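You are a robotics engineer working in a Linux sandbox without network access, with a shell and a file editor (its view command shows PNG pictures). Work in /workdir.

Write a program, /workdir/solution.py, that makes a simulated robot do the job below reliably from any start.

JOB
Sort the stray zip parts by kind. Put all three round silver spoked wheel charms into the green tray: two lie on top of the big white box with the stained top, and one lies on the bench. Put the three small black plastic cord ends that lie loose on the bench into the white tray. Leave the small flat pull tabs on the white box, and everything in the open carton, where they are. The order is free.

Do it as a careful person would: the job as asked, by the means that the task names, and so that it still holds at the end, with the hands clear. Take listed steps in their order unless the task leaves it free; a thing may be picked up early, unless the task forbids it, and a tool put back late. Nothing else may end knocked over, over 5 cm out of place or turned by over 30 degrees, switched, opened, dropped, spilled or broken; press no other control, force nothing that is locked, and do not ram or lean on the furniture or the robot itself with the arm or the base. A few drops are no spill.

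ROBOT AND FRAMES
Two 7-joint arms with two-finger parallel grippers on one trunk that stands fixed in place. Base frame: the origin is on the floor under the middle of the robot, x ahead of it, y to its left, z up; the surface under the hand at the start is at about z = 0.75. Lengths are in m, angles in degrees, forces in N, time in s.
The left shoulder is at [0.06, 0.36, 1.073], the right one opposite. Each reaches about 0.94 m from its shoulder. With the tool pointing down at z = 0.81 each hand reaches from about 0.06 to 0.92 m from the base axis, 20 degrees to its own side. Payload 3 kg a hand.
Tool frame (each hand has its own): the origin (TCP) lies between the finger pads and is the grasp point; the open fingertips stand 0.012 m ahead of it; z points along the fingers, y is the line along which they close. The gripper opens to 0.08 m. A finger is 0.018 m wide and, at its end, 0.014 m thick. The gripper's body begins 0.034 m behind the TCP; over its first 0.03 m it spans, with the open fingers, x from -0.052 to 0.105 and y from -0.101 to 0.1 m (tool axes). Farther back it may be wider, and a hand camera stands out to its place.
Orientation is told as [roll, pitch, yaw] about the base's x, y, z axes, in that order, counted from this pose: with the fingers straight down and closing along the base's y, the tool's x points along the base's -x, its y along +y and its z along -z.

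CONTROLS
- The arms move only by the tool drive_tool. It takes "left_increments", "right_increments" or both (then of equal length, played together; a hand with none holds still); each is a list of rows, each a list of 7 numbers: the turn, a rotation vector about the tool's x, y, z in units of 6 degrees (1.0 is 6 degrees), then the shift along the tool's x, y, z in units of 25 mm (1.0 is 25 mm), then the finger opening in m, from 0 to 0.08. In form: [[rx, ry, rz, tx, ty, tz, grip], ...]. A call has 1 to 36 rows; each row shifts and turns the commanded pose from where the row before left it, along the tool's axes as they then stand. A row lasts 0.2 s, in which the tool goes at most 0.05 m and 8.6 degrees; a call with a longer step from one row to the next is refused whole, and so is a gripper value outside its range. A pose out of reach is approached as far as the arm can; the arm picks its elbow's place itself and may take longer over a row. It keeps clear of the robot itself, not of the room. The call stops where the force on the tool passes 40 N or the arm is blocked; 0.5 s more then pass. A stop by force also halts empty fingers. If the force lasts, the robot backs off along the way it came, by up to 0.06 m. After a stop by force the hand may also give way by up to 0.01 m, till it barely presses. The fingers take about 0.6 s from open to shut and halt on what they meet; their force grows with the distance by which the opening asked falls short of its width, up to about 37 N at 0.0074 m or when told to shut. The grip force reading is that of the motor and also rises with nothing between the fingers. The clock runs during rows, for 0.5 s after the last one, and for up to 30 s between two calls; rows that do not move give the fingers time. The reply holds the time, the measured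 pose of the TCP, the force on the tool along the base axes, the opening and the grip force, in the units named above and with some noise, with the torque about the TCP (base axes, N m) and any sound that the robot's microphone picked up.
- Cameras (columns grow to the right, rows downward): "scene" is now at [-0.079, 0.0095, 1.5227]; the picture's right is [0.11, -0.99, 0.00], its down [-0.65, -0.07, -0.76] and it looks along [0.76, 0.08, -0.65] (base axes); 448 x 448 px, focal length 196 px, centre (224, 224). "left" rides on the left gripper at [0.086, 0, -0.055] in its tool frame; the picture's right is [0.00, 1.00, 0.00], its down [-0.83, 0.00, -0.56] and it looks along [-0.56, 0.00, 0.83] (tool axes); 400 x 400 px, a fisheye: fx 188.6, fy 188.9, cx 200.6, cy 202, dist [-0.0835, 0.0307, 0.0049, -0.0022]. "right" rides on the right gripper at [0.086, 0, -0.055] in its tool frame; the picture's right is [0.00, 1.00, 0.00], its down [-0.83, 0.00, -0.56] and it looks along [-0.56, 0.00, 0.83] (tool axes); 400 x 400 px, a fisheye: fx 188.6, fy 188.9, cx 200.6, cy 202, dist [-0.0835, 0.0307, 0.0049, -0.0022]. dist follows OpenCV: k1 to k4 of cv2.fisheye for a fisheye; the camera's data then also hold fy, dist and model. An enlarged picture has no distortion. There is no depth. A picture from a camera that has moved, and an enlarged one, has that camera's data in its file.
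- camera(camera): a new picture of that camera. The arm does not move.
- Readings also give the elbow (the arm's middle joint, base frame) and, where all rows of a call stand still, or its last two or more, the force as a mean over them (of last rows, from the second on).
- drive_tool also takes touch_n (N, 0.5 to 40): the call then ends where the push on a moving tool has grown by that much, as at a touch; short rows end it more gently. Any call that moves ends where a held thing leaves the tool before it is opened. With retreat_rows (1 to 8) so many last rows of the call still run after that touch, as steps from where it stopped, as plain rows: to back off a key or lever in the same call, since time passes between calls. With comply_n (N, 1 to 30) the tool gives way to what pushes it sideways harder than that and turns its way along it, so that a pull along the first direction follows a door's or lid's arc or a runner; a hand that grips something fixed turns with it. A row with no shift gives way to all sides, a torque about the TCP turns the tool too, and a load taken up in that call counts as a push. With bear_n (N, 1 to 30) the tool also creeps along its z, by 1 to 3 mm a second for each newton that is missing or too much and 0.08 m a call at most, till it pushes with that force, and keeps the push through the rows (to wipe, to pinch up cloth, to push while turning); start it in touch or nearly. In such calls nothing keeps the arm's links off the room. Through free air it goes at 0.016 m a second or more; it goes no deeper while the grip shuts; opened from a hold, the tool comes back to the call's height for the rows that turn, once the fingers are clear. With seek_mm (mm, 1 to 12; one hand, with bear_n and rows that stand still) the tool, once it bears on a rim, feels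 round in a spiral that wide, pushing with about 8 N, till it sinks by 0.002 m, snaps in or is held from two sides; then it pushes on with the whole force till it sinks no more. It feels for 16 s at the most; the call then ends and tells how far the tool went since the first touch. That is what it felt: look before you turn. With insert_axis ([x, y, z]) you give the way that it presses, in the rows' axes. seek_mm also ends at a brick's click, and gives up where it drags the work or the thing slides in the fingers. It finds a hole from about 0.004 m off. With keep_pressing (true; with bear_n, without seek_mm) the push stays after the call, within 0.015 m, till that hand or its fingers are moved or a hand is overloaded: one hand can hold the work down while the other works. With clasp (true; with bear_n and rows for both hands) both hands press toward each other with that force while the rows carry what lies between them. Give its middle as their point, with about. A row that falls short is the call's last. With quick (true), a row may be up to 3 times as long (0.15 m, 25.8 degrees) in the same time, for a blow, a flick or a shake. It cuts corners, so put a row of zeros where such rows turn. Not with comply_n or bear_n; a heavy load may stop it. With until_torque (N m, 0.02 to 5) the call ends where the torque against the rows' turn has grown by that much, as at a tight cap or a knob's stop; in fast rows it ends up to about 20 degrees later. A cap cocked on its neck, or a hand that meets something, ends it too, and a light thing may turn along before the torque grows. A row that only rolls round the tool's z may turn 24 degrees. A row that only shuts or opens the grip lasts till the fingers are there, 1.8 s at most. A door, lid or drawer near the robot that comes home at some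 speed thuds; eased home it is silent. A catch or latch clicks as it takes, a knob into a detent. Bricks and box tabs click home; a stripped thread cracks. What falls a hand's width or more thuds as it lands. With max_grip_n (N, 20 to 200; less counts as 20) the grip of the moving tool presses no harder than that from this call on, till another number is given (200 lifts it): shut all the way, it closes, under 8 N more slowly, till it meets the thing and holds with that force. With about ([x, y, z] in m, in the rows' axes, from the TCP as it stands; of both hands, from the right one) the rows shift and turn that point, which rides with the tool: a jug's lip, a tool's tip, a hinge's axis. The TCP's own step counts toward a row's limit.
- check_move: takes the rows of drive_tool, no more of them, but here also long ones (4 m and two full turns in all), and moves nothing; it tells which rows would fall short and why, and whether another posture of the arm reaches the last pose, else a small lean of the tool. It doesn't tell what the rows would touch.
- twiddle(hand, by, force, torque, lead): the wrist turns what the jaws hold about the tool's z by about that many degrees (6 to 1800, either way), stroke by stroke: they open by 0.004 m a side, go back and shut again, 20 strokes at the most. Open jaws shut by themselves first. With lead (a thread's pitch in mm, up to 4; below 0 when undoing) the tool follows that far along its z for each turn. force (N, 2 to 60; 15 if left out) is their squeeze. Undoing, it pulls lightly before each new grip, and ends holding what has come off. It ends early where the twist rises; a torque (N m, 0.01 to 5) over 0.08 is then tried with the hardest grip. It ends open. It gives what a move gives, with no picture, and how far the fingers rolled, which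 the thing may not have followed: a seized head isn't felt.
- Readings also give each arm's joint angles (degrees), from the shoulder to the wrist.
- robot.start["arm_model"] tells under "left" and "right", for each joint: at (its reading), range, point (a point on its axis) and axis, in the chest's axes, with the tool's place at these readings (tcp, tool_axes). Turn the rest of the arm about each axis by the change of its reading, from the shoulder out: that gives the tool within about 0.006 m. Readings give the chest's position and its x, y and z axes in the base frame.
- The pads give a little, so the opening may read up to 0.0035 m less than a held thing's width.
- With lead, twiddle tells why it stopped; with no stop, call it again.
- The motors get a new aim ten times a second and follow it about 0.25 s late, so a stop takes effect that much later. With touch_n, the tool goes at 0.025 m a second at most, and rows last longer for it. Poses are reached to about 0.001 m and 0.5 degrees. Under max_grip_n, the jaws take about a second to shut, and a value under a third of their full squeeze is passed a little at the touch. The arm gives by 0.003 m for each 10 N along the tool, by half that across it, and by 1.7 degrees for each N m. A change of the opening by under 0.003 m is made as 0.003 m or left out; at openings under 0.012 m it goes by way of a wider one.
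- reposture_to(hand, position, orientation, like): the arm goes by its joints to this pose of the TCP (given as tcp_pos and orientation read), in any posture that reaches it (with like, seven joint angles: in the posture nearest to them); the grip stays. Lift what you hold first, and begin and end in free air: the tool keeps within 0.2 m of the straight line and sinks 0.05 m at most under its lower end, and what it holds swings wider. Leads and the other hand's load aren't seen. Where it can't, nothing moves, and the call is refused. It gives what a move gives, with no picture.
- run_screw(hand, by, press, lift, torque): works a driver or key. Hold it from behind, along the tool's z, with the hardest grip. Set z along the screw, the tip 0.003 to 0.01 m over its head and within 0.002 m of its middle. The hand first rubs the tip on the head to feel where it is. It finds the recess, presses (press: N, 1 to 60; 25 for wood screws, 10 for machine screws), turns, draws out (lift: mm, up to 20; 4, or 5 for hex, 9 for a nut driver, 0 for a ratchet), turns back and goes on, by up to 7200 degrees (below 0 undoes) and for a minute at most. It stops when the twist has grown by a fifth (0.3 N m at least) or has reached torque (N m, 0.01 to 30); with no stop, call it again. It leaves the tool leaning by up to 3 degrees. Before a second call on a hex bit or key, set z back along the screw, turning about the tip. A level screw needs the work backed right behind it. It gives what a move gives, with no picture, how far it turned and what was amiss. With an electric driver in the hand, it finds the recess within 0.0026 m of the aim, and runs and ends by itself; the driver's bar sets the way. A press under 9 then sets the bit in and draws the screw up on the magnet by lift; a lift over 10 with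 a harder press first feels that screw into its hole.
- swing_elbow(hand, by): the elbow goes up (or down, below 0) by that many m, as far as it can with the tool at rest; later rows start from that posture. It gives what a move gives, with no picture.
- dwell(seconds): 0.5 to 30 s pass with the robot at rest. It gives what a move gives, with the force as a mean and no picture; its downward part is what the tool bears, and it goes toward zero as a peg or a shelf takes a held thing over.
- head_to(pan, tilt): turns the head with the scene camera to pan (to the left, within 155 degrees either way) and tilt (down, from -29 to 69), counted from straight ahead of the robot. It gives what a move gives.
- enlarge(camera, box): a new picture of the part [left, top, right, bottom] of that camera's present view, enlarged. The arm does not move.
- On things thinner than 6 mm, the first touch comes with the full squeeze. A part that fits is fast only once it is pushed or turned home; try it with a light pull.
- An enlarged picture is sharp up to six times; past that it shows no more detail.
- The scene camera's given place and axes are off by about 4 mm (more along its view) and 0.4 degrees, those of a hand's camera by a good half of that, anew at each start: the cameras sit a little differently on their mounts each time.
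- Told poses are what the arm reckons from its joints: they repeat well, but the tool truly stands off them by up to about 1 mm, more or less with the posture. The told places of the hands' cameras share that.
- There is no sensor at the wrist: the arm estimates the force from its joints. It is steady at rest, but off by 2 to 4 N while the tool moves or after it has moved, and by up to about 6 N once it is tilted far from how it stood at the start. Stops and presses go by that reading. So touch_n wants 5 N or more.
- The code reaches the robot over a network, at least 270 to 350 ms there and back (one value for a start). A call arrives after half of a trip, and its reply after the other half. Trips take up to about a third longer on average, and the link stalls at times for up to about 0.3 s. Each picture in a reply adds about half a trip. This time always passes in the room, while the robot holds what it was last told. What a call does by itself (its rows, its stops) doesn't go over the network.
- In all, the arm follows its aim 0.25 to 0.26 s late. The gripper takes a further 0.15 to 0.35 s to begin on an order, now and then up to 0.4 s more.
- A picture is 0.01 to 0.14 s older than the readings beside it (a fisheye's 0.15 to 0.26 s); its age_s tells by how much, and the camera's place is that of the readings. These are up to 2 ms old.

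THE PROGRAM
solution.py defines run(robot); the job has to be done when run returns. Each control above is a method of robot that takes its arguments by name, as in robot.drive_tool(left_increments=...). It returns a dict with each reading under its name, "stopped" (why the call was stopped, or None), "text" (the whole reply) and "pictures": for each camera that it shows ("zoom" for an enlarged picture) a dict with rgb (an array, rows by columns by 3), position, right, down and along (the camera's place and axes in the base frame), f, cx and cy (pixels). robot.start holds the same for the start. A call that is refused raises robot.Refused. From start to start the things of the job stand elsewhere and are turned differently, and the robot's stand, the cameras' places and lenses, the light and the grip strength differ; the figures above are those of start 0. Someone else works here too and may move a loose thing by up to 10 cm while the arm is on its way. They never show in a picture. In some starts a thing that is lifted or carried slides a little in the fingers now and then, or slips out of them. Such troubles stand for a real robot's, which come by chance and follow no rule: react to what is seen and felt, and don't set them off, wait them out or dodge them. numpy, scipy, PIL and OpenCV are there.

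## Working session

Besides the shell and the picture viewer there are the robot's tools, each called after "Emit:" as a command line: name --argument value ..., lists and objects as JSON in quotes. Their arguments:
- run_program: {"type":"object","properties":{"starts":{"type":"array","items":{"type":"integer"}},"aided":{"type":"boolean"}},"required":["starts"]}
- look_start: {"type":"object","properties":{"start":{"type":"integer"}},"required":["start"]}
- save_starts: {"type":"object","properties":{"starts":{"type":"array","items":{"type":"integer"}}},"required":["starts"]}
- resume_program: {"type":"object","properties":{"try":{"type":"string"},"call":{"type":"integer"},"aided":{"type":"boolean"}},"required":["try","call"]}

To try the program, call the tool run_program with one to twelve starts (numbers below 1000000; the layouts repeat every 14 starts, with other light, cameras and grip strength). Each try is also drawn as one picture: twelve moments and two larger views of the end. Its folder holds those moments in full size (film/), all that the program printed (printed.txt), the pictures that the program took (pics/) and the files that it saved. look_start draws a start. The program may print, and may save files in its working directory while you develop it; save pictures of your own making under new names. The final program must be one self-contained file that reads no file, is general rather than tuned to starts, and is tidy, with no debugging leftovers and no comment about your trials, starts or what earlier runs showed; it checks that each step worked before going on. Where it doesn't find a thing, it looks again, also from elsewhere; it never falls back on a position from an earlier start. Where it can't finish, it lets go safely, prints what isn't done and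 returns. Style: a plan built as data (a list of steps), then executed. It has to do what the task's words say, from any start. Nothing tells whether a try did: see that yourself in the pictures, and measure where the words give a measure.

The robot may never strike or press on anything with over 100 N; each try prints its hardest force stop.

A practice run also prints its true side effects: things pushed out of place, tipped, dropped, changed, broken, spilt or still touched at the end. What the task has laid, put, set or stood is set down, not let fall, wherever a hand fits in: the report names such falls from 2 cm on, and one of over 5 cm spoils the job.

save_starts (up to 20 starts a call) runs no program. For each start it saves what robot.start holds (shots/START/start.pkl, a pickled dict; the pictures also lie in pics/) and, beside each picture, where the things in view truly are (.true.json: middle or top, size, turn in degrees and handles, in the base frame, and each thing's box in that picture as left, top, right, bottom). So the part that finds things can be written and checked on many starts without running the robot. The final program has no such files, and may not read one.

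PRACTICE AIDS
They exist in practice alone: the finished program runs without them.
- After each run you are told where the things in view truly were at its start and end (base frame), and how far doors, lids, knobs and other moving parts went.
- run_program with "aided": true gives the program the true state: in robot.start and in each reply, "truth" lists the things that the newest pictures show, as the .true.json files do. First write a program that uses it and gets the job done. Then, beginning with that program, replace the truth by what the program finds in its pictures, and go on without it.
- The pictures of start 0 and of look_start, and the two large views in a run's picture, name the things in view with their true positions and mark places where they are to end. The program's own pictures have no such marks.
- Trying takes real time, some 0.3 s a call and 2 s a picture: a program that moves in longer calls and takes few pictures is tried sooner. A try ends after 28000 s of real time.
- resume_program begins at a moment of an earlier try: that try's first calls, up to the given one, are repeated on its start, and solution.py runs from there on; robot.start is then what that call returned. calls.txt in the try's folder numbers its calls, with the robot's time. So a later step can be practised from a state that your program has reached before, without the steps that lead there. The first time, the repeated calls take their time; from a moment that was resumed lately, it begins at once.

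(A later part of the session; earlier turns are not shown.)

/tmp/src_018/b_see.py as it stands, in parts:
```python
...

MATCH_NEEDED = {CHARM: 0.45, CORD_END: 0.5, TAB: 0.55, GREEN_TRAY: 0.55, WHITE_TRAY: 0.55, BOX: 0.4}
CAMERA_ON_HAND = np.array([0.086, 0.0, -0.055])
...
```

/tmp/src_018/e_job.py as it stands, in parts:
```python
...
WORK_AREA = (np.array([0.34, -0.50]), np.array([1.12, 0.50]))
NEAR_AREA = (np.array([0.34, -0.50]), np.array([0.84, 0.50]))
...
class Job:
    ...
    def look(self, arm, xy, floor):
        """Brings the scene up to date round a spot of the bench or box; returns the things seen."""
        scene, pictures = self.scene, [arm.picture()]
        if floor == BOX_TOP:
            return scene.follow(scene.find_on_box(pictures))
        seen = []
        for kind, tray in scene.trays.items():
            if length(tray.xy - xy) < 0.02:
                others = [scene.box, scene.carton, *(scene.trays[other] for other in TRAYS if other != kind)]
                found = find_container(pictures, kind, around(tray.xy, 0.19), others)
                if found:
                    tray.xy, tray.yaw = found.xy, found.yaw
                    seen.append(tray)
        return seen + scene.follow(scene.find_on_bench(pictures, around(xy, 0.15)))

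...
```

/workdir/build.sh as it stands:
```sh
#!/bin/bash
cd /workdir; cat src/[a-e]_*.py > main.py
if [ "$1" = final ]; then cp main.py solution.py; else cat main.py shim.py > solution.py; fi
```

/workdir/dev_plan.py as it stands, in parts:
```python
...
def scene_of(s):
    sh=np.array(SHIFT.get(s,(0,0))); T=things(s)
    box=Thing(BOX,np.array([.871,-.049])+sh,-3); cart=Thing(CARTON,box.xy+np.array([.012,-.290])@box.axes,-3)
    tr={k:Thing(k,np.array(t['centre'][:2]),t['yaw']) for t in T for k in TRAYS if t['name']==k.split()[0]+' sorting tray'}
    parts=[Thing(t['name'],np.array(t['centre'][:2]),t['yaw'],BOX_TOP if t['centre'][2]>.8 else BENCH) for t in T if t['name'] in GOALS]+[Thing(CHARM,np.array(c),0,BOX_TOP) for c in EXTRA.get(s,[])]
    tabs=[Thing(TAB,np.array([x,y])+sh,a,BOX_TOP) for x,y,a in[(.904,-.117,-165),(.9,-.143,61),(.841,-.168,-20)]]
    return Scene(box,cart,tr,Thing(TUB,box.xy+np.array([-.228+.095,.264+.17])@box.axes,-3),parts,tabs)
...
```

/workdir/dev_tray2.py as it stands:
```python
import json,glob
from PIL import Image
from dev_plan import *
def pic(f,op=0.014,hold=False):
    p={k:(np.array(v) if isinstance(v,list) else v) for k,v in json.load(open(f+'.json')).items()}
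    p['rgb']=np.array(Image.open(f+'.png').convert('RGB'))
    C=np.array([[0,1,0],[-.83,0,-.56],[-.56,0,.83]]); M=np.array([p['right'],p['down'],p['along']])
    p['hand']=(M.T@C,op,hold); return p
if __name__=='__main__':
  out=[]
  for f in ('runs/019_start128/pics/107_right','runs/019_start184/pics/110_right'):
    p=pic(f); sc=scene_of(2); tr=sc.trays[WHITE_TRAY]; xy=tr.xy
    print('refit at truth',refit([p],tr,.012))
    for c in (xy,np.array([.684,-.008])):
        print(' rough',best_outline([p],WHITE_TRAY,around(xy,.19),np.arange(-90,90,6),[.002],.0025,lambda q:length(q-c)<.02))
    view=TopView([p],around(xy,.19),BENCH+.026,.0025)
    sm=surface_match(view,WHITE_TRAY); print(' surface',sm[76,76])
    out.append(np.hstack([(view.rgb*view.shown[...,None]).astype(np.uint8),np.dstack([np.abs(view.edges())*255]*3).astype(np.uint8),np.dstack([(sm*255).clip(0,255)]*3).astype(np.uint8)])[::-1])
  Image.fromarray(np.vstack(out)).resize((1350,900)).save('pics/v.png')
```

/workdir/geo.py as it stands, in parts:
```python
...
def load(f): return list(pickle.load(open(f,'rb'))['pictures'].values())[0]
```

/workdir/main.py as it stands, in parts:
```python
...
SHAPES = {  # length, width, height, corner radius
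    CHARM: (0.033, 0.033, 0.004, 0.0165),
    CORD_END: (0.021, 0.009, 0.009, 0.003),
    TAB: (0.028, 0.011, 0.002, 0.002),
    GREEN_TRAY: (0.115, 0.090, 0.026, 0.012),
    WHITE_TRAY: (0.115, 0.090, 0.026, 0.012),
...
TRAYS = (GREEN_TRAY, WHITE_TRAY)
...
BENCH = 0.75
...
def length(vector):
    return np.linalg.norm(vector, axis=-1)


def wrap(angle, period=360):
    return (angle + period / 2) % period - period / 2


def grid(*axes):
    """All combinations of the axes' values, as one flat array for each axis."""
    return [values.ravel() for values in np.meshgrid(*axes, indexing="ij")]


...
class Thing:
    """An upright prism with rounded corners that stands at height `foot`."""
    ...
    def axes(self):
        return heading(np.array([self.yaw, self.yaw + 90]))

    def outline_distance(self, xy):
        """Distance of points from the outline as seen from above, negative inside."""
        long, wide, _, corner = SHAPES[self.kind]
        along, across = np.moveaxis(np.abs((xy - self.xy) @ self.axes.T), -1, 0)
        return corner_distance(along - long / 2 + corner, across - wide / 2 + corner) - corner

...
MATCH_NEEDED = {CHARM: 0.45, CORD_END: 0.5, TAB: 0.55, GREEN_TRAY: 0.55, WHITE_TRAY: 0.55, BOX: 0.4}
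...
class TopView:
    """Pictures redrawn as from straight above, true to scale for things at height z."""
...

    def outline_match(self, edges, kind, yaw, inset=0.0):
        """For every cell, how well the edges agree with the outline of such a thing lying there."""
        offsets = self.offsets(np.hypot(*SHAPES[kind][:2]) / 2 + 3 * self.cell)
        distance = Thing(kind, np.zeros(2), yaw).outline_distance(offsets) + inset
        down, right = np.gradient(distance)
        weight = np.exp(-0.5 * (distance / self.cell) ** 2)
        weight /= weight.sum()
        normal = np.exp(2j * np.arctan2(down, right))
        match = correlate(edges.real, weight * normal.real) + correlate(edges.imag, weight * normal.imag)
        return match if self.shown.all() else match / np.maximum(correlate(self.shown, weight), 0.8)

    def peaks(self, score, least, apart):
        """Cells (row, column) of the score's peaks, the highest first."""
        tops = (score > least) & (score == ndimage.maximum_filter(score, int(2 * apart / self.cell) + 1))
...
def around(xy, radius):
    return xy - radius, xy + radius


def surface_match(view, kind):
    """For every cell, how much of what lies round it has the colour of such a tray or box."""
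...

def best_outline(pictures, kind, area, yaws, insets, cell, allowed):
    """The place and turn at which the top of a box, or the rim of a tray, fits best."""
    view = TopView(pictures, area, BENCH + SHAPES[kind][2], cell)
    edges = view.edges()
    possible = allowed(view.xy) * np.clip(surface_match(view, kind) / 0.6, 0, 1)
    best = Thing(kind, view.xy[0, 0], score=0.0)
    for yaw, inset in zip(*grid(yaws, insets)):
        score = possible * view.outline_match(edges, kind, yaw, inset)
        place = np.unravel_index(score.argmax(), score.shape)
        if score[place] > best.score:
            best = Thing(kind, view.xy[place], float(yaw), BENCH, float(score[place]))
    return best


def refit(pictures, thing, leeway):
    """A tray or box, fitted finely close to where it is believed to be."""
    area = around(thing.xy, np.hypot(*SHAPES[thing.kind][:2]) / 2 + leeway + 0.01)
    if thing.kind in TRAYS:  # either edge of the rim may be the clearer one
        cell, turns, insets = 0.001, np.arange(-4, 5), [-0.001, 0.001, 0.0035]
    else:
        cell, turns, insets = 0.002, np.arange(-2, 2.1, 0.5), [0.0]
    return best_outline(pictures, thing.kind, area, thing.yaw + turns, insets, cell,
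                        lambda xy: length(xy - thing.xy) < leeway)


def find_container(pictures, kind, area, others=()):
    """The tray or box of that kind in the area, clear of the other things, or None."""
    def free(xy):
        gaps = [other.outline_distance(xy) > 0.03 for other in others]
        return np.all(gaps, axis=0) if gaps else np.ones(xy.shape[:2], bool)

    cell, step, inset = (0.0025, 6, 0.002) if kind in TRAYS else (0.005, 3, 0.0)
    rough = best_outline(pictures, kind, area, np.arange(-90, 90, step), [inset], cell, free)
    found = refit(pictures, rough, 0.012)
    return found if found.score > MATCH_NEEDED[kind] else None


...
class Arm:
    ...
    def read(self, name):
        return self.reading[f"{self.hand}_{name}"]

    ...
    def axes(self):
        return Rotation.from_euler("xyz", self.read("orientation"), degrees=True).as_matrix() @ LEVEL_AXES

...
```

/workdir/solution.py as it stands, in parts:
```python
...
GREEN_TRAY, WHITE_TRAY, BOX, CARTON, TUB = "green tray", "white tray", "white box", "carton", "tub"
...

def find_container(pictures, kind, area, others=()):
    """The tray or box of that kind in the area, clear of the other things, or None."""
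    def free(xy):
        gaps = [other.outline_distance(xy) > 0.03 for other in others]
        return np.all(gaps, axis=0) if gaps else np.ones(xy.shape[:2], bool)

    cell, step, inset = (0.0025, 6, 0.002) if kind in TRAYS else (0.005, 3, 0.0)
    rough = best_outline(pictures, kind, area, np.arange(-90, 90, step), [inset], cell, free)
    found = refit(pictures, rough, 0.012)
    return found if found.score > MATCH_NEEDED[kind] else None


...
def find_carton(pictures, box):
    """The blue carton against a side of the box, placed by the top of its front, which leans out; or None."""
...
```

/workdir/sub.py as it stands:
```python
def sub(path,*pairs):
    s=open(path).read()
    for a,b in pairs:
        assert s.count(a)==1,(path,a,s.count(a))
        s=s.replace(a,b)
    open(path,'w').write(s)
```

View /workdir/pics/v.png

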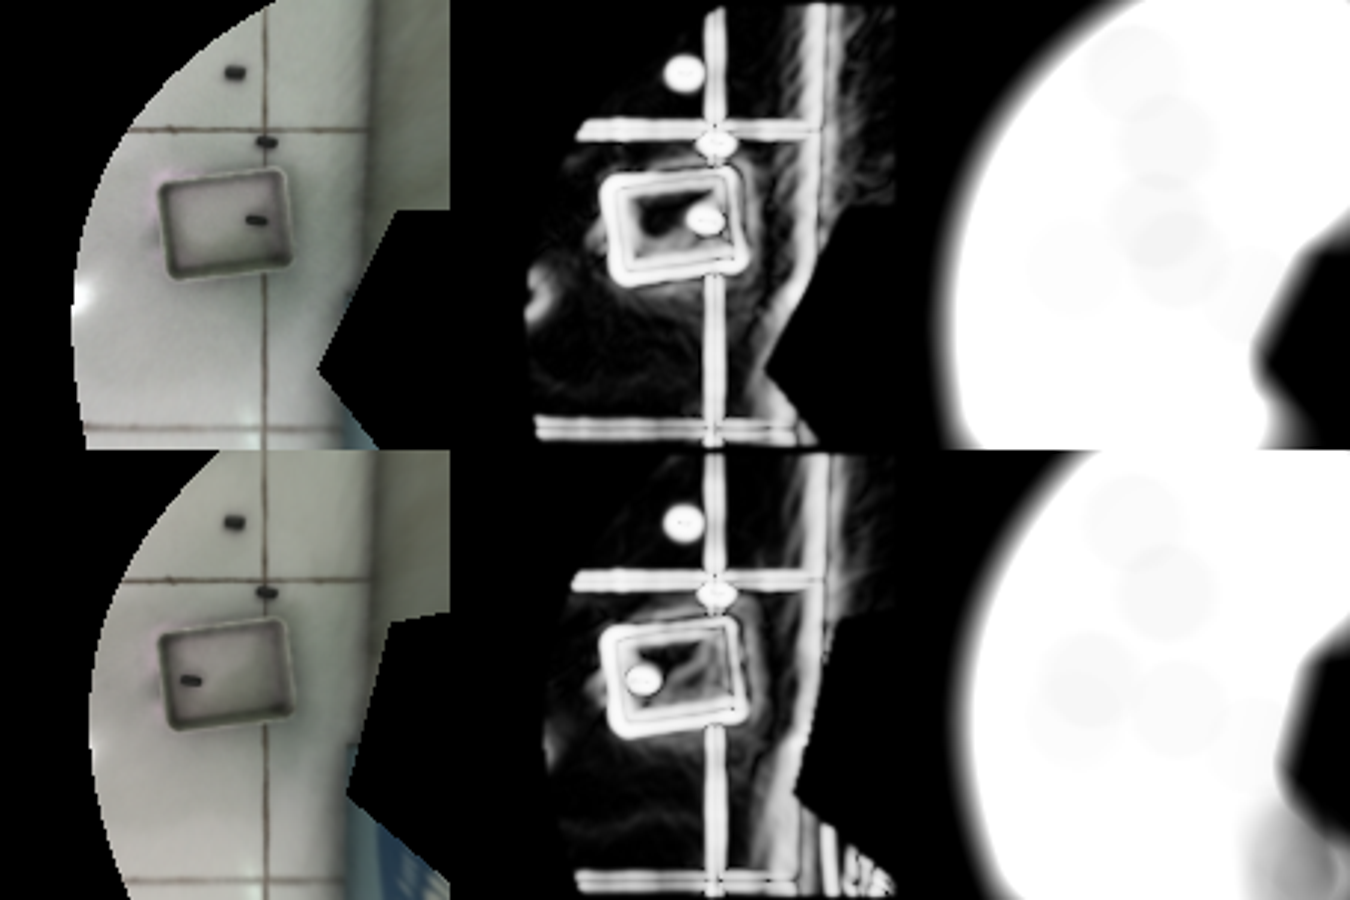

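```bash
cd /workdir && cp main.py main_old.py && python - <<'E'
from sub import sub
import glob
f=[p for p in glob.glob('src/*.py') if 'def best_outline' in open(p).read()][0]
sub(f,('''def best_outline(pictures, kind, area, yaws, insets, cell, allowed):
    """The place and turn at which the top of a box, or the rim of a tray, fits best."""
    view = TopView(pictures, area, BENCH + SHAPES[kind][2], cell)
    edges = view.edges()
    possible = allowed(view.xy) * np.clip(surface_match(view, kind) / 0.6, 0, 1)
    best = Thing(kind, view.xy[0, 0], score=0.0)
    for yaw, inset in zip(*grid(yaws, insets)):
        score = possible * view.outline_match(edges, kind, yaw, inset)
        place = np.unravel_index(score.argmax(), score.shape)
        if score[place] > best.score:
            best = Thing(kind, view.xy[place], float(yaw), BENCH, float(score[place]))
    return best
''','''def best_outlines(pictures, kind, area, yaws, insets, cell, allowed, count):
    """So many separate places, with their turns, at which the top of a box or the rim of a tray fits best."""
    view = TopView(pictures, area, BENCH + SHAPES[kind][2], cell)
    edges, (yaws, insets) = view.edges(), grid(yaws, insets)
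    scores = np.dstack([view.outline_match(edges, kind, yaw, inset) for yaw, inset in zip(yaws, insets)])
    score = scores.max(-1) * allowed(view.xy) * np.clip(surface_match(view, kind) / 0.6, 0, 1)
    found = []
    for _ in range(count):
        place = np.unravel_index(score.argmax(), score.shape)
        found.append(Thing(kind, view.xy[place], float(yaws[scores[place].argmax()]), BENCH, float(score[place])))
        score[length(view.xy - view.xy[place]) < 0.03] = 0
    return found
'''),('''    return best_outline(pictures, thing.kind, area, thing.yaw + turns, insets, cell,
                        lambda xy: length(xy - thing.xy) < leeway)
''','''    return best_outlines(pictures, thing.kind, area, thing.yaw + turns, insets, cell,
                         lambda xy: length(xy - thing.xy) < leeway, 1)[0]
'''),('''    rough = best_outline(pictures, kind, area, np.arange(-90, 90, step), [inset], cell, free)
    found = refit(pictures, rough, 0.012)
    return found if found.score > MATCH_NEEDED[kind] else None
''','''    rough = best_outlines(pictures, kind, area, np.arange(-90, 90, step), [inset], cell, free, 3)
    found = max((refit(pictures, thing, 0.012) for thing in rough if thing.score >= 0.7 * rough[0].score),
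                key=lambda thing: thing.score)
    return found if found.score > MATCH_NEEDED[kind] else None
'''))
E
./build.sh final; awk 'length>115' solution.py | wc -l; nproc
cat > dev_tray3.py <<'E'
import sys,glob,pickle,time,json
import numpy as np, cv2
from multiprocessing import Pool
import main_old
from dev_tray2 import *
cv2.setNumThreads(1)
def one(d):
    s=int(d.split('start')[1]); sc=scene_of(s%14); res=[]
    for f in sorted(glob.glob(d+'/pics/*_left.png')+glob.glob(d+'/pics/*_right.png')):
        if '/000_' in f: continue
        p=pic(f[:-4],0.03,True); spot=(p['position']+p['along']*(BENCH-p['position'][2])/p['along'][2])[:2]
        for kind,tr in sc.trays.items():
            if length(spot-tr.xy)>0.11: continue
            others=[sc.box,sc.carton,*(sc.trays[k] for k in TRAYS if k!=kind)]
            a=main_old.find_container([p],kind,around(tr.xy,.19),others); t0=time.time()
            b=find_container([p],kind,around(tr.xy,.19),others); dt=time.time()-t0
            ph=find_container([p],kind,around(tr.xy,.19),others+[b]) if b else None
            res.append((f,kind,tr.xy,a and (a.xy,a.yaw,a.score),b and (b.xy,b.yaw,b.score),ph and (ph.xy,ph.yaw,ph.score),dt))
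    return res
if __name__=='__main__':
    ds=sorted(glob.glob('runs/01[789]_*'))
    with Pool() as P: R=sum(P.map(one,ds,1),[])
    pickle.dump(R,open('/tmp/tray3.pkl','wb')); print(len(R))
E
time OMP_NUM_THREADS=1 OPENBLAS_NUM_THREADS=1 python dev_tray3.py
```

```text
0
2
Still running in the background as job /tmp/bash_jobs.1000/041614882a8b (pid 7133).
```

```bash
cd /workdir; ps aux | grep dev_tray3 | head; cat /tmp/bash_jobs.1000/041614882a8b/stdout /tmp/bash_jobs.1000/041614882a8b/stderr; uptime
```

```text
agent     7670  0.0  0.0   4320  2644 ?        S    22:14   0:00 grep dev_tray3
0
2
 22:14:04 up  8:06,  0 users,  load average: 2.13, 2.07, 2.10
```

```bash
cd /workdir && cat /tmp/bash_jobs.1000/041614882a8b/stdout /tmp/bash_jobs.1000/041614882a8b/stderr; python - <<'E'
import pickle,numpy as np
R=pickle.load(open('/tmp/tray3.pkl','rb'))
L=lambda v:np.linalg.norm(v)
print('time',np.percentile([r[6] for r in R],[10,50,90,100]))
good={'green tray':[], 'white tray':[]}; ph={'green tray':[], 'white tray':[]}
from collections import Counter
moved=Counter()
for f,k,xy,a,b,p,dt in R:
    ea=L(a[0]-xy) if a else 9; eb=L(b[0]-xy) if b else 9
    if eb<.015: good[k].append((b[2],f))
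    if p and eb<.015: ph[k].append((p[2],f,b[2]))
    if (a is None)!=(b is None) or (a and L(a[0]-b[0])>.002): print('DIFF',f[5:],k,'old',a and (a[0].round(3),round(a[2],2)),'new',b and (b[0].round(3),round(b[2],2)),xy)
    elif eb>.015: moved[(f.split('/')[1],k,b and tuple(b[0].round(2)), b and round(b[2],1))]+=1
for m in moved.items(): print(m)
for k in good:
    g=sorted(good[k]); print(k,len(g),np.percentile([x[0] for x in g],[0,1,5,25,50]).round(2),[(round(s,2),f[5:]) for s,f in g[:4]])
    g=sorted(ph[k])[::-1]; print('  phantoms',len(g),[(round(s,2),f[5:],round(t,2)) for s,f,t in g[:6]])
E
```

```text
0
2
438

real	36m59.971s
user	72m11.714s
sys	0m9.128s
time [2.31804888 2.66862416 3.88587544 6.5230217 ]
DIFF 017_start105/pics/016_right.png white tray old None new (array([ 0.699, -0.119]), 0.65) [ 0.516 -0.043]
DIFF 019_start128/pics/107_right.png white tray old (array([ 0.684, -0.008]), 0.69) new (array([ 0.606, -0.144]), 0.89) [ 0.607 -0.143]
DIFF 019_start184/pics/110_right.png white tray old (array([ 0.685, -0.009]), 0.67) new (array([ 0.606, -0.145]), 0.92) [ 0.607 -0.143]
DIFF 019_start198/pics/104_left.png white tray old (array([ 0.607, -0.143]), 0.65) new (array([ 0.675, -0.018]), 0.68) [ 0.607 -0.143]
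(('017_start104', 'green tray', None, None), 1)
(('017_start109', 'white tray', None, None), 1)
(('017_start110', 'green tray', None, None), 1)
(('017_start111', 'green tray', None, None), 1)
(('018_start112', 'green tray', (np.float64(0.43), np.float64(0.16)), 0.7), 1)
(('018_start112', 'green tray', (np.float64(0.43), np.float64(0.16)), 1.0), 4)
(('018_start118', 'green tray', None, None), 1)
(('018_start121', 'white tray', (np.float64(0.57), np.float64(-0.3)), 0.8), 1)
(('018_start121', 'white tray', (np.float64(0.57), np.float64(-0.35)), 0.8), 2)
(('018_start121', 'white tray', (np.float64(0.57), np.float64(-0.35)), 0.9), 3)
(('019_start142', 'white tray', (np.float64(0.69), np.float64(0.01)), 0.7), 1)
(('019_start184', 'green tray', None, None), 1)
green tray 208 [0.62 0.68 0.77 0.94 0.96] [(0.62, '019_start170/pics/088_right.png'), (0.66, '017_start111/pics/116_right.png'), (0.68, '019_start128/pics/087_right.png'), (0.7, '018_start114/pics/091_right.png')]
  phantoms 0 []
white tray 210 [0.56 0.69 0.77 0.84 0.9 ] [(0.56, '018_start123/pics/093_right.png'), (0.65, '017_start109/pics/152_left.png'), (0.68, '018_start122/pics/145_right.png'), (0.72, '018_start119/pics/145_left.png')]
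  phantoms 122 [(0.77, '017_start111/pics/125_right.png', 0.82), (0.77, '019_start198/pics/129_right.png', 0.84), (0.77, '017_start105/pics/115_right.png', 0.96), (0.77, '018_start119/pics/110_right.png', 0.95), (0.76, '019_start142/pics/147_left.png', 0.79), (0.75, '019_start170/pics/119_right.png', 0.84)]
```

```bash
cd /workdir && cat > dev_tray4.py <<'E'
import pickle
from dev_tray2 import *
from multiprocessing import Pool
cv2.setNumThreads(1)
R=pickle.load(open('/tmp/tray3.pkl','rb'))
def feats(p,t):
    view=TopView([p],around(t.xy,.085),t.top); edges=view.edges(); best=None
    d0=t.outline_distance(view.xy); down,right=np.gradient(d0); agree=(edges*np.exp(-2j*np.arctan2(down,right))).real
    loc=(view.xy-t.xy)@t.axes.T; over=np.abs(loc)>np.array(SHAPES[t.kind][:2])/2-SHAPES[t.kind][3]
    for inset in (-.001,.001,.0035):
        w=np.exp(-.5*((d0+inset)/view.cell)**2); tot=(w*agree).sum()/w.sum()
        if best is None or tot>best[0]: best=tot,w
    w=best[1]; sides=[];corners=[]
    for ax in (0,1):
        for sg in (-1,1):
            m=w*(over[...,ax]&~over[...,1-ax]&(sg*loc[...,ax]>0)); sides.append(((m*agree).sum()/max((m*view.shown).sum(),1e-9),(m*view.shown).sum()/m.sum()))
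    for a in (-1,1):
        for b in (-1,1):
            m=w*(over.all(-1)&(a*loc[...,0]>0)&(b*loc[...,1]>0)); corners.append(((m*agree).sum()/max((m*view.shown).sum(),1e-9),(m*view.shown).sum()/m.sum()))
    return np.array(sides),np.array(corners)
def one(r):
    f,k,xy,a,b,ph,dt=r; p=pic(f[:-4],.03,True); out=[]
    moved={('112','green tray'):(.43,.158),('121','white tray'):(.572,-.348)}.get((f.split('start')[1][:3],k),xy)
    for c in (b,ph):
        if c:
            real=min(length(c[0]-xy),length(c[0]-moved))<.015
            out.append((real,f,k,c,*feats(p,Thing(k,c[0],c[1]))))
    return out
if __name__=='__main__':
    with Pool() as P: F=sum(P.map(one,R),[])
    pickle.dump(F,open('/tmp/tray4.pkl','wb'))
    for name,fn in dict(score=lambda c,s,k:c[2],weak=lambda c,s,k:min([v for v,sh in s if sh>.5] or [0]),corner=lambda c,s,k:(k[:,0]*k[:,1]).sum()/max(k[:,1].sum(),1e-9),
                        mix=lambda c,s,k:(c[2]+(k[:,0]*k[:,1]).sum()/max(k[:,1].sum(),1e-9))/2).items():
        for real in (1,0):
            v=sorted((fn(c,s,k),f[5:-4],kd[0]) for r,f,kd,c,s,k in F if r==real)
            print(name,'real' if real else 'fake',len(v),np.percentile([x[0] for x in v],[0,1,5,50,95,99,100]).round(2),[(round(float(a),2),b,c) for a,b,c in (v[:3] if real else v[-3:])])
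E
time OMP_NUM_THREADS=1 OPENBLAS_NUM_THREADS=1 python dev_tray4.py
```

```text
score real 429 [0.56 0.67 0.77 0.94 0.98 0.98 0.99] [(0.56, '018_start123/pics/093_right', 'w'), (0.62, '019_start170/pics/088_right', 'g'), (0.65, '017_start109/pics/152_left', 'w')]
score fake 127 [0.55 0.56 0.56 0.65 0.75 0.77 0.77] [(0.77, '017_start105/pics/115_right', 'w'), (0.77, '019_start198/pics/129_right', 'w'), (0.77, '017_start111/pics/125_right', 'w')]
weak real 429 [0.13 0.38 0.6  0.89 0.96 0.97 0.98] [(0.13, '019_start198/pics/104_left', 'w'), (0.24, '017_start109/pics/152_left', 'w'), (0.25, '017_start104/pics/130_right', 'w')]
weak fake 127 [-0.15 -0.14 -0.09 -0.02  0.93  0.97  0.97] [(0.96, '019_start128/pics/143_right', 'w'), (0.97, '017_start100/pics/110_right', 'w'), (0.97, '019_start142/pics/111_right', 'w')]
corner real 429 [0.45 0.61 0.76 0.93 0.97 0.98 0.98] [(0.45, '017_start102/pics/132_right', 'w'), (0.49, '017_start109/pics/152_left', 'w'), (0.51, '018_start113/pics/146_right', 'w')]
corner fake 127 [0.1  0.13 0.24 0.44 0.62 0.71 0.77] [(0.7, '018_start121/pics/018_left', 'w'), (0.72, '018_start112/pics/116_left', 'w'), (0.77, '017_start111/pics/157_left', 'w')]
mix real 429 [0.57 0.66 0.78 0.93 0.97 0.98 0.99] [(0.57, '017_start109/pics/152_left', 'w'), (0.63, '018_start123/pics/093_right', 'w'), (0.63, '018_start113/pics/146_right', 'w')]
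mix fake 127 [0.34 0.37 0.42 0.55 0.67 0.7  0.73] [(0.69, '018_start119/pics/110_right', 'w'), (0.7, '017_start105/pics/115_right', 'w'), (0.73, '018_start121/pics/018_left', 'w')]
real	0m9.992s
user	0m15.845s
sys	0m2.512s
```

```bash
cd /workdir && python - <<'E'
from sub import sub
import glob
f=[p for p in glob.glob('src/*.py') if 'def outline_match' in open(p).read()][0]
sub(f,('''        weight = np.exp(-0.5 * (distance / self.cell) ** 2)
        weight /= weight.sum()
        normal = np.exp(2j * np.arctan2(down, right))
''','''        normal = np.exp(2j * np.arctan2(down, right))
        weight = np.exp(-0.5 * (distance / self.cell) ** 2)
        if kind in TRAYS:  # round corners tell a tray from a rectangle of tile joints
            weight *= 1 + 8 * (normal * np.exp(-2j * np.radians(yaw))).imag ** 2
        weight /= weight.sum()
'''))
E
./build.sh final
cat > dev_tray5.py <<'E'
import pickle,glob
from dev_tray2 import *
from multiprocessing import Pool
cv2.setNumThreads(1)
F=pickle.load(open('/tmp/tray4.pkl','rb'))
def one(r):
    real,f,k,c,_,_=r; t=refit([pic(f[:-4],.03,True)],Thing(k,c[0],c[1]),.012)
    return real,f,k,t.score,length(t.xy-c[0]),abs(wrap(t.yaw-c[1],180))
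if __name__=='__main__':
    F=[r for i,r in enumerate(F) if not r[0] or r[3][2]<.86 or i%8==0]
    with Pool() as P: G=P.map(one,F)
    for real in (1,0):
        v=sorted((s,f[5:-4],k[0]) for r,f,k,s,d,a in G if r==real)
        print('real' if real else 'fake',len(v),np.percentile([x[0] for x in v],[0,1,5,50,95,99,100]).round(2),[(round(float(a),2),b,c) for a,b,c in (v[:6] if real else v[-6:])])
    print('shift',np.percentile([g[4] for g in G if g[0]],[50,95,100]),np.percentile([g[5] for g in G if g[0]],[50,95,100]))
E
time OMP_NUM_THREADS=1 OPENBLAS_NUM_THREADS=1 python dev_tray5.py
```

```text
real 127 [0.61 0.62 0.66 0.85 0.97 0.98 0.98] [(0.61, '017_start111/pics/116_right', 'g'), (0.62, '018_start122/pics/145_right', 'w'), (0.63, '018_start123/pics/093_right', 'w'), (0.64, '019_start170/pics/088_right', 'g'), (0.64, '017_start109/pics/152_left', 'w'), (0.65, '019_start198/pics/104_left', 'w')]
fake 127 [0.4  0.42 0.44 0.54 0.65 0.68 0.75] [(0.65, '017_start107/pics/183_right', 'w'), (0.65, '018_start114/pics/164_right', 'w'), (0.66, '019_start184/pics/144_right', 'w'), (0.67, '018_start119/pics/110_right', 'w'), (0.68, '017_start105/pics/115_right', 'w'), (0.75, '018_start121/pics/018_left', 'w')]
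shift [2.17920871e-05 1.41438145e-03 7.83195252e-03] [0. 1. 2.]
real	3m2.999s
user	5m58.043s
sys	0m1.630s
```

```bash
cd /workdir && python - <<'E'
from sub import sub
import glob
f=[p for p in glob.glob('src/*.py') if 'def find_container' in open(p).read()][0]
sub(f,('def find_container(pictures, kind, area, others=()):','def find_container(pictures, kind, area, others=(), last_seen=None):'),
('''    found = max((refit(pictures, thing, 0.012) for thing in rough if thing.score >= 0.7 * rough[0].score),
                key=lambda thing: thing.score)
''','''    found = max((refit(pictures, thing, 0.012) for thing in rough if thing.score >= 0.7 * rough[0].score),
                key=lambda thing: thing.score - (0 if last_seen is None else length(thing.xy - last_seen)))
'''))
sub('src/e_job.py',('around(tray.xy, 0.19), others)','around(tray.xy, 0.19), others, tray.xy)'))
E
./build.sh final; awk 'length>115' solution.py | wc -l
cat > dev_tray6.py <<'E'
import pickle,glob,sys
from dev_tray2 import *
from multiprocessing import Pool
cv2.setNumThreads(1)
R=pickle.load(open('/tmp/tray3.pkl','rb'))
def hand(r):
    f,k,xy,a,b,ph,dt=r; sc=scene_of(int(f.split('start')[1][:3])%14)
    t=find_container([pic(f[:-4],.03,True)],k,around(xy,.19),[sc.box,sc.carton,*(sc.trays[o] for o in TRAYS if o!=k)],xy)
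    return f[5:-4],k,t and t.xy.round(3),t and round(t.score,2),t and round(length(t.xy-xy),3)
def head(f):
    sc=scene_of(int(f.split('start')[1][:3])%14); n=int(f.split('/')[-1][:3]); d=f.rsplit('/',1)[0]
    ps=[pic(f'{d}/{n+i:03d}_zoom') for i in range(1,6)]+[pic(f[:-4])]
    for p in ps: del p['hand']
    box=find_container(ps,BOX,WORK_AREA); carton=find_carton(ps,box)
    g=find_container(ps,GREEN_TRAY,NEAR_AREA,[box,carton]); w=g and find_container(ps,WHITE_TRAY,NEAR_AREA,[box,carton,g])
    return f[5:-4],[(round(t.score,2),round(length(t.xy-u.xy),3),round(wrap(t.yaw-u.yaw,180))) if t else (0,9,0) for t,u in ((box,sc.box),(g,sc.trays[GREEN_TRAY]),(w,sc.trays[WHITE_TRAY]))]
if __name__=='__main__':
    with Pool() as P:
        if sys.argv[1]=='hand':
            H=[r for r in R if not r[4] or r[4][2]<.8 or length(r[4][0]-r[2])>.015 or (r[5] and r[5][2]>.7)]
            G=P.map(hand,H); print(len(G))
            for g in G:
                if g[2] is None or g[4]>.012 or g[3]<.66: print(g)
        else:
            G=P.map(head,[f for f in sorted(glob.glob('runs/01[789]_*/pics/*_scene.png')) if '/000_' not in f]); print(len(G))
            A=np.array([g[1] for g in G],float); print(np.percentile(A[...,0],[0,5,50],axis=0))
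            for g,a in zip(G,A):
                if a[:,1].max()>.025 or a[1:,0].min()<.7 or np.abs(a[:,2]).max()>3: print(g[0],a.tolist())
E
export OMP_NUM_THREADS=1 OPENBLAS_NUM_THREADS=1; time python dev_tray6.py hand; time python dev_tray6.py head
```

```text
0
74
('017_start104/pics/122_right', 'green tray', None, None, None)
('017_start105/pics/016_right', 'white tray', None, None, None)
('017_start109/pics/097_right', 'white tray', None, None, None)
('017_start109/pics/152_left', 'white tray', array([ 0.514, -0.044]), 0.64, np.float64(0.005))
('017_start110/pics/092_right', 'green tray', None, None, None)
('017_start111/pics/020_left', 'green tray', None, None, None)
('017_start111/pics/116_right', 'green tray', array([0.522, 0.148]), 0.6, np.float64(0.003))
('018_start112/pics/030_left', 'green tray', array([0.434, 0.157]), 0.66, np.float64(0.063))
('018_start112/pics/033_left', 'green tray', array([0.432, 0.158]), 0.96, np.float64(0.065))
('018_start112/pics/044_left', 'green tray', array([0.433, 0.158]), 0.98, np.float64(0.064))
('018_start112/pics/060_right', 'green tray', array([0.43 , 0.155]), 0.97, np.float64(0.066))
('018_start112/pics/083_right', 'green tray', array([0.429, 0.159]), 0.97, np.float64(0.068))
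('018_start118/pics/123_right', 'green tray', None, None, None)
('018_start121/pics/018_left', 'white tray', array([ 0.572, -0.303]), 0.75, np.float64(0.043))
('018_start121/pics/106_left', 'white tray', array([ 0.57 , -0.349]), 0.82, np.float64(0.089))
('018_start121/pics/108_left', 'white tray', array([ 0.569, -0.348]), 0.92, np.float64(0.088))
('018_start121/pics/118_left', 'white tray', array([ 0.569, -0.348]), 0.95, np.float64(0.088))
('018_start121/pics/153_right', 'white tray', array([ 0.569, -0.349]), 0.84, np.float64(0.089))
('018_start121/pics/162_right', 'white tray', array([ 0.57 , -0.349]), 0.94, np.float64(0.089))
('018_start122/pics/145_right', 'white tray', array([ 0.627, -0.098]), 0.62, np.float64(0.001))
('018_start123/pics/093_right', 'white tray', array([ 0.507, -0.044]), 0.63, np.float64(0.007))
('019_start142/pics/139_left', 'white tray', array([0.694, 0.008]), 0.57, np.float64(0.175))
('019_start170/pics/088_right', 'green tray', array([0.566, 0.138]), 0.63, np.float64(0.001))
('019_start184/pics/020_right', 'green tray', None, None, None)
('019_start198/pics/104_left', 'white tray', array([ 0.607, -0.143]), 0.65, np.float64(0.0))
76
[[0.78   0.89   0.85  ]
 [0.7875 0.9    0.86  ]
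 [0.86   0.93   0.915 ]]
018_start112/pics/161_scene [[0.88, 0.007, 0.0], [0.96, 0.072, 2.0], [0.93, 0.006, 0.0]]
018_start121/pics/166_scene [[0.85, 0.012, 0.0], [0.94, 0.011, 0.0], [0.91, 0.104, -2.0]]
real	1m39.239s
user	3m11.724s
sys	0m0.609s

real	5m39.554s
user	10m46.190s
sys	0m1.356s
```

```bash
cd /workdir && sed -i 's/WHITE_TRAY: 0.55, BOX/WHITE_TRAY: 0.6, BOX/' src/b_see.py && ./build.sh final && grep -n "^MATCH_NEEDED" solution.py && awk 'length>115' solution.py | wc -l && python -c "import solution" && md5sum solution.py && cp solution.py /tmp/solution_020.py && cp -r src /tmp/src_020 && diff /tmp/solution_018.py solution.py | head -90
```

```text
107:MATCH_NEEDED = {CHARM: 0.45, CORD_END: 0.5, TAB: 0.55, GREEN_TRAY: 0.55, WHITE_TRAY: 0.6, BOX: 0.4}
0
8aab65402fcc047b1de47ceefbac41bb  solution.py
107c107
< MATCH_NEEDED = {CHARM: 0.45, CORD_END: 0.5, TAB: 0.55, GREEN_TRAY: 0.55, WHITE_TRAY: 0.55, BOX: 0.4}
---
> MATCH_NEEDED = {CHARM: 0.45, CORD_END: 0.5, TAB: 0.55, GREEN_TRAY: 0.55, WHITE_TRAY: 0.6, BOX: 0.4}
188a189
>         normal = np.exp(2j * np.arctan2(down, right))
189a191,192
>         if kind in TRAYS:  # round corners tell a tray from a rectangle of tile joints
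>             weight *= 1 + 8 * (normal * np.exp(-2j * np.radians(yaw))).imag ** 2
191d193
<         normal = np.exp(2j * np.arctan2(down, right))
220,221c222,223
< def best_outline(pictures, kind, area, yaws, insets, cell, allowed):
<     """The place and turn at which the top of a box, or the rim of a tray, fits best."""
---
> def best_outlines(pictures, kind, area, yaws, insets, cell, allowed, count):
>     """So many separate places, with their turns, at which the top of a box or the rim of a tray fits best."""
223,227c225,229
<     edges = view.edges()
<     possible = allowed(view.xy) * np.clip(surface_match(view, kind) / 0.6, 0, 1)
<     best = Thing(kind, view.xy[0, 0], score=0.0)
<     for yaw, inset in zip(*grid(yaws, insets)):
<         score = possible * view.outline_match(edges, kind, yaw, inset)
---
>     edges, (yaws, insets) = view.edges(), grid(yaws, insets)
>     scores = np.dstack([view.outline_match(edges, kind, yaw, inset) for yaw, inset in zip(yaws, insets)])
>     score = scores.max(-1) * allowed(view.xy) * np.clip(surface_match(view, kind) / 0.6, 0, 1)
>     found = []
>     for _ in range(count):
229,231c231,233
<         if score[place] > best.score:
<             best = Thing(kind, view.xy[place], float(yaw), BENCH, float(score[place]))
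<     return best
---
>         found.append(Thing(kind, view.xy[place], float(yaws[scores[place].argmax()]), BENCH, float(score[place])))
>         score[length(view.xy - view.xy[place]) < 0.03] = 0
>     return found
241,242c243,244
<     return best_outline(pictures, thing.kind, area, thing.yaw + turns, insets, cell,
<                         lambda xy: length(xy - thing.xy) < leeway)
---
>     return best_outlines(pictures, thing.kind, area, thing.yaw + turns, insets, cell,
>                          lambda xy: length(xy - thing.xy) < leeway, 1)[0]
245c247
< def find_container(pictures, kind, area, others=()):
---
> def find_container(pictures, kind, area, others=(), last_seen=None):
252,253c254,256
<     rough = best_outline(pictures, kind, area, np.arange(-90, 90, step), [inset], cell, free)
<     found = refit(pictures, rough, 0.012)
---
>     rough = best_outlines(pictures, kind, area, np.arange(-90, 90, step), [inset], cell, free, 3)
>     found = max((refit(pictures, thing, 0.012) for thing in rough if thing.score >= 0.7 * rough[0].score),
>                 key=lambda thing: thing.score - (0 if last_seen is None else length(thing.xy - last_seen)))
578,579c581,583
<     return [(opening, offset, costs + abs(offset) / 0.002) for offset in (0.0, -0.007, 0.007)
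<             for opening, costs in ((wide + 0.018, across), (wide + 0.011, across + 3), (long + 0.012, lengthwise))]
---
>     jaws = ((wide + 0.018, across), (wide + 0.011, 1.5 * across + 3), (long + 0.012, lengthwise))
>     return [(opening, offset, costs + (offset / 0.0015) ** 2)
>             for offset in (0.0, -0.0035, 0.0035, -0.007, 0.007) for opening, costs in jaws]
974c978
<                 found = find_container(pictures, kind, around(tray.xy, 0.19), others)
---
>                 found = find_container(pictures, kind, around(tray.xy, 0.19), others, tray.xy)
```

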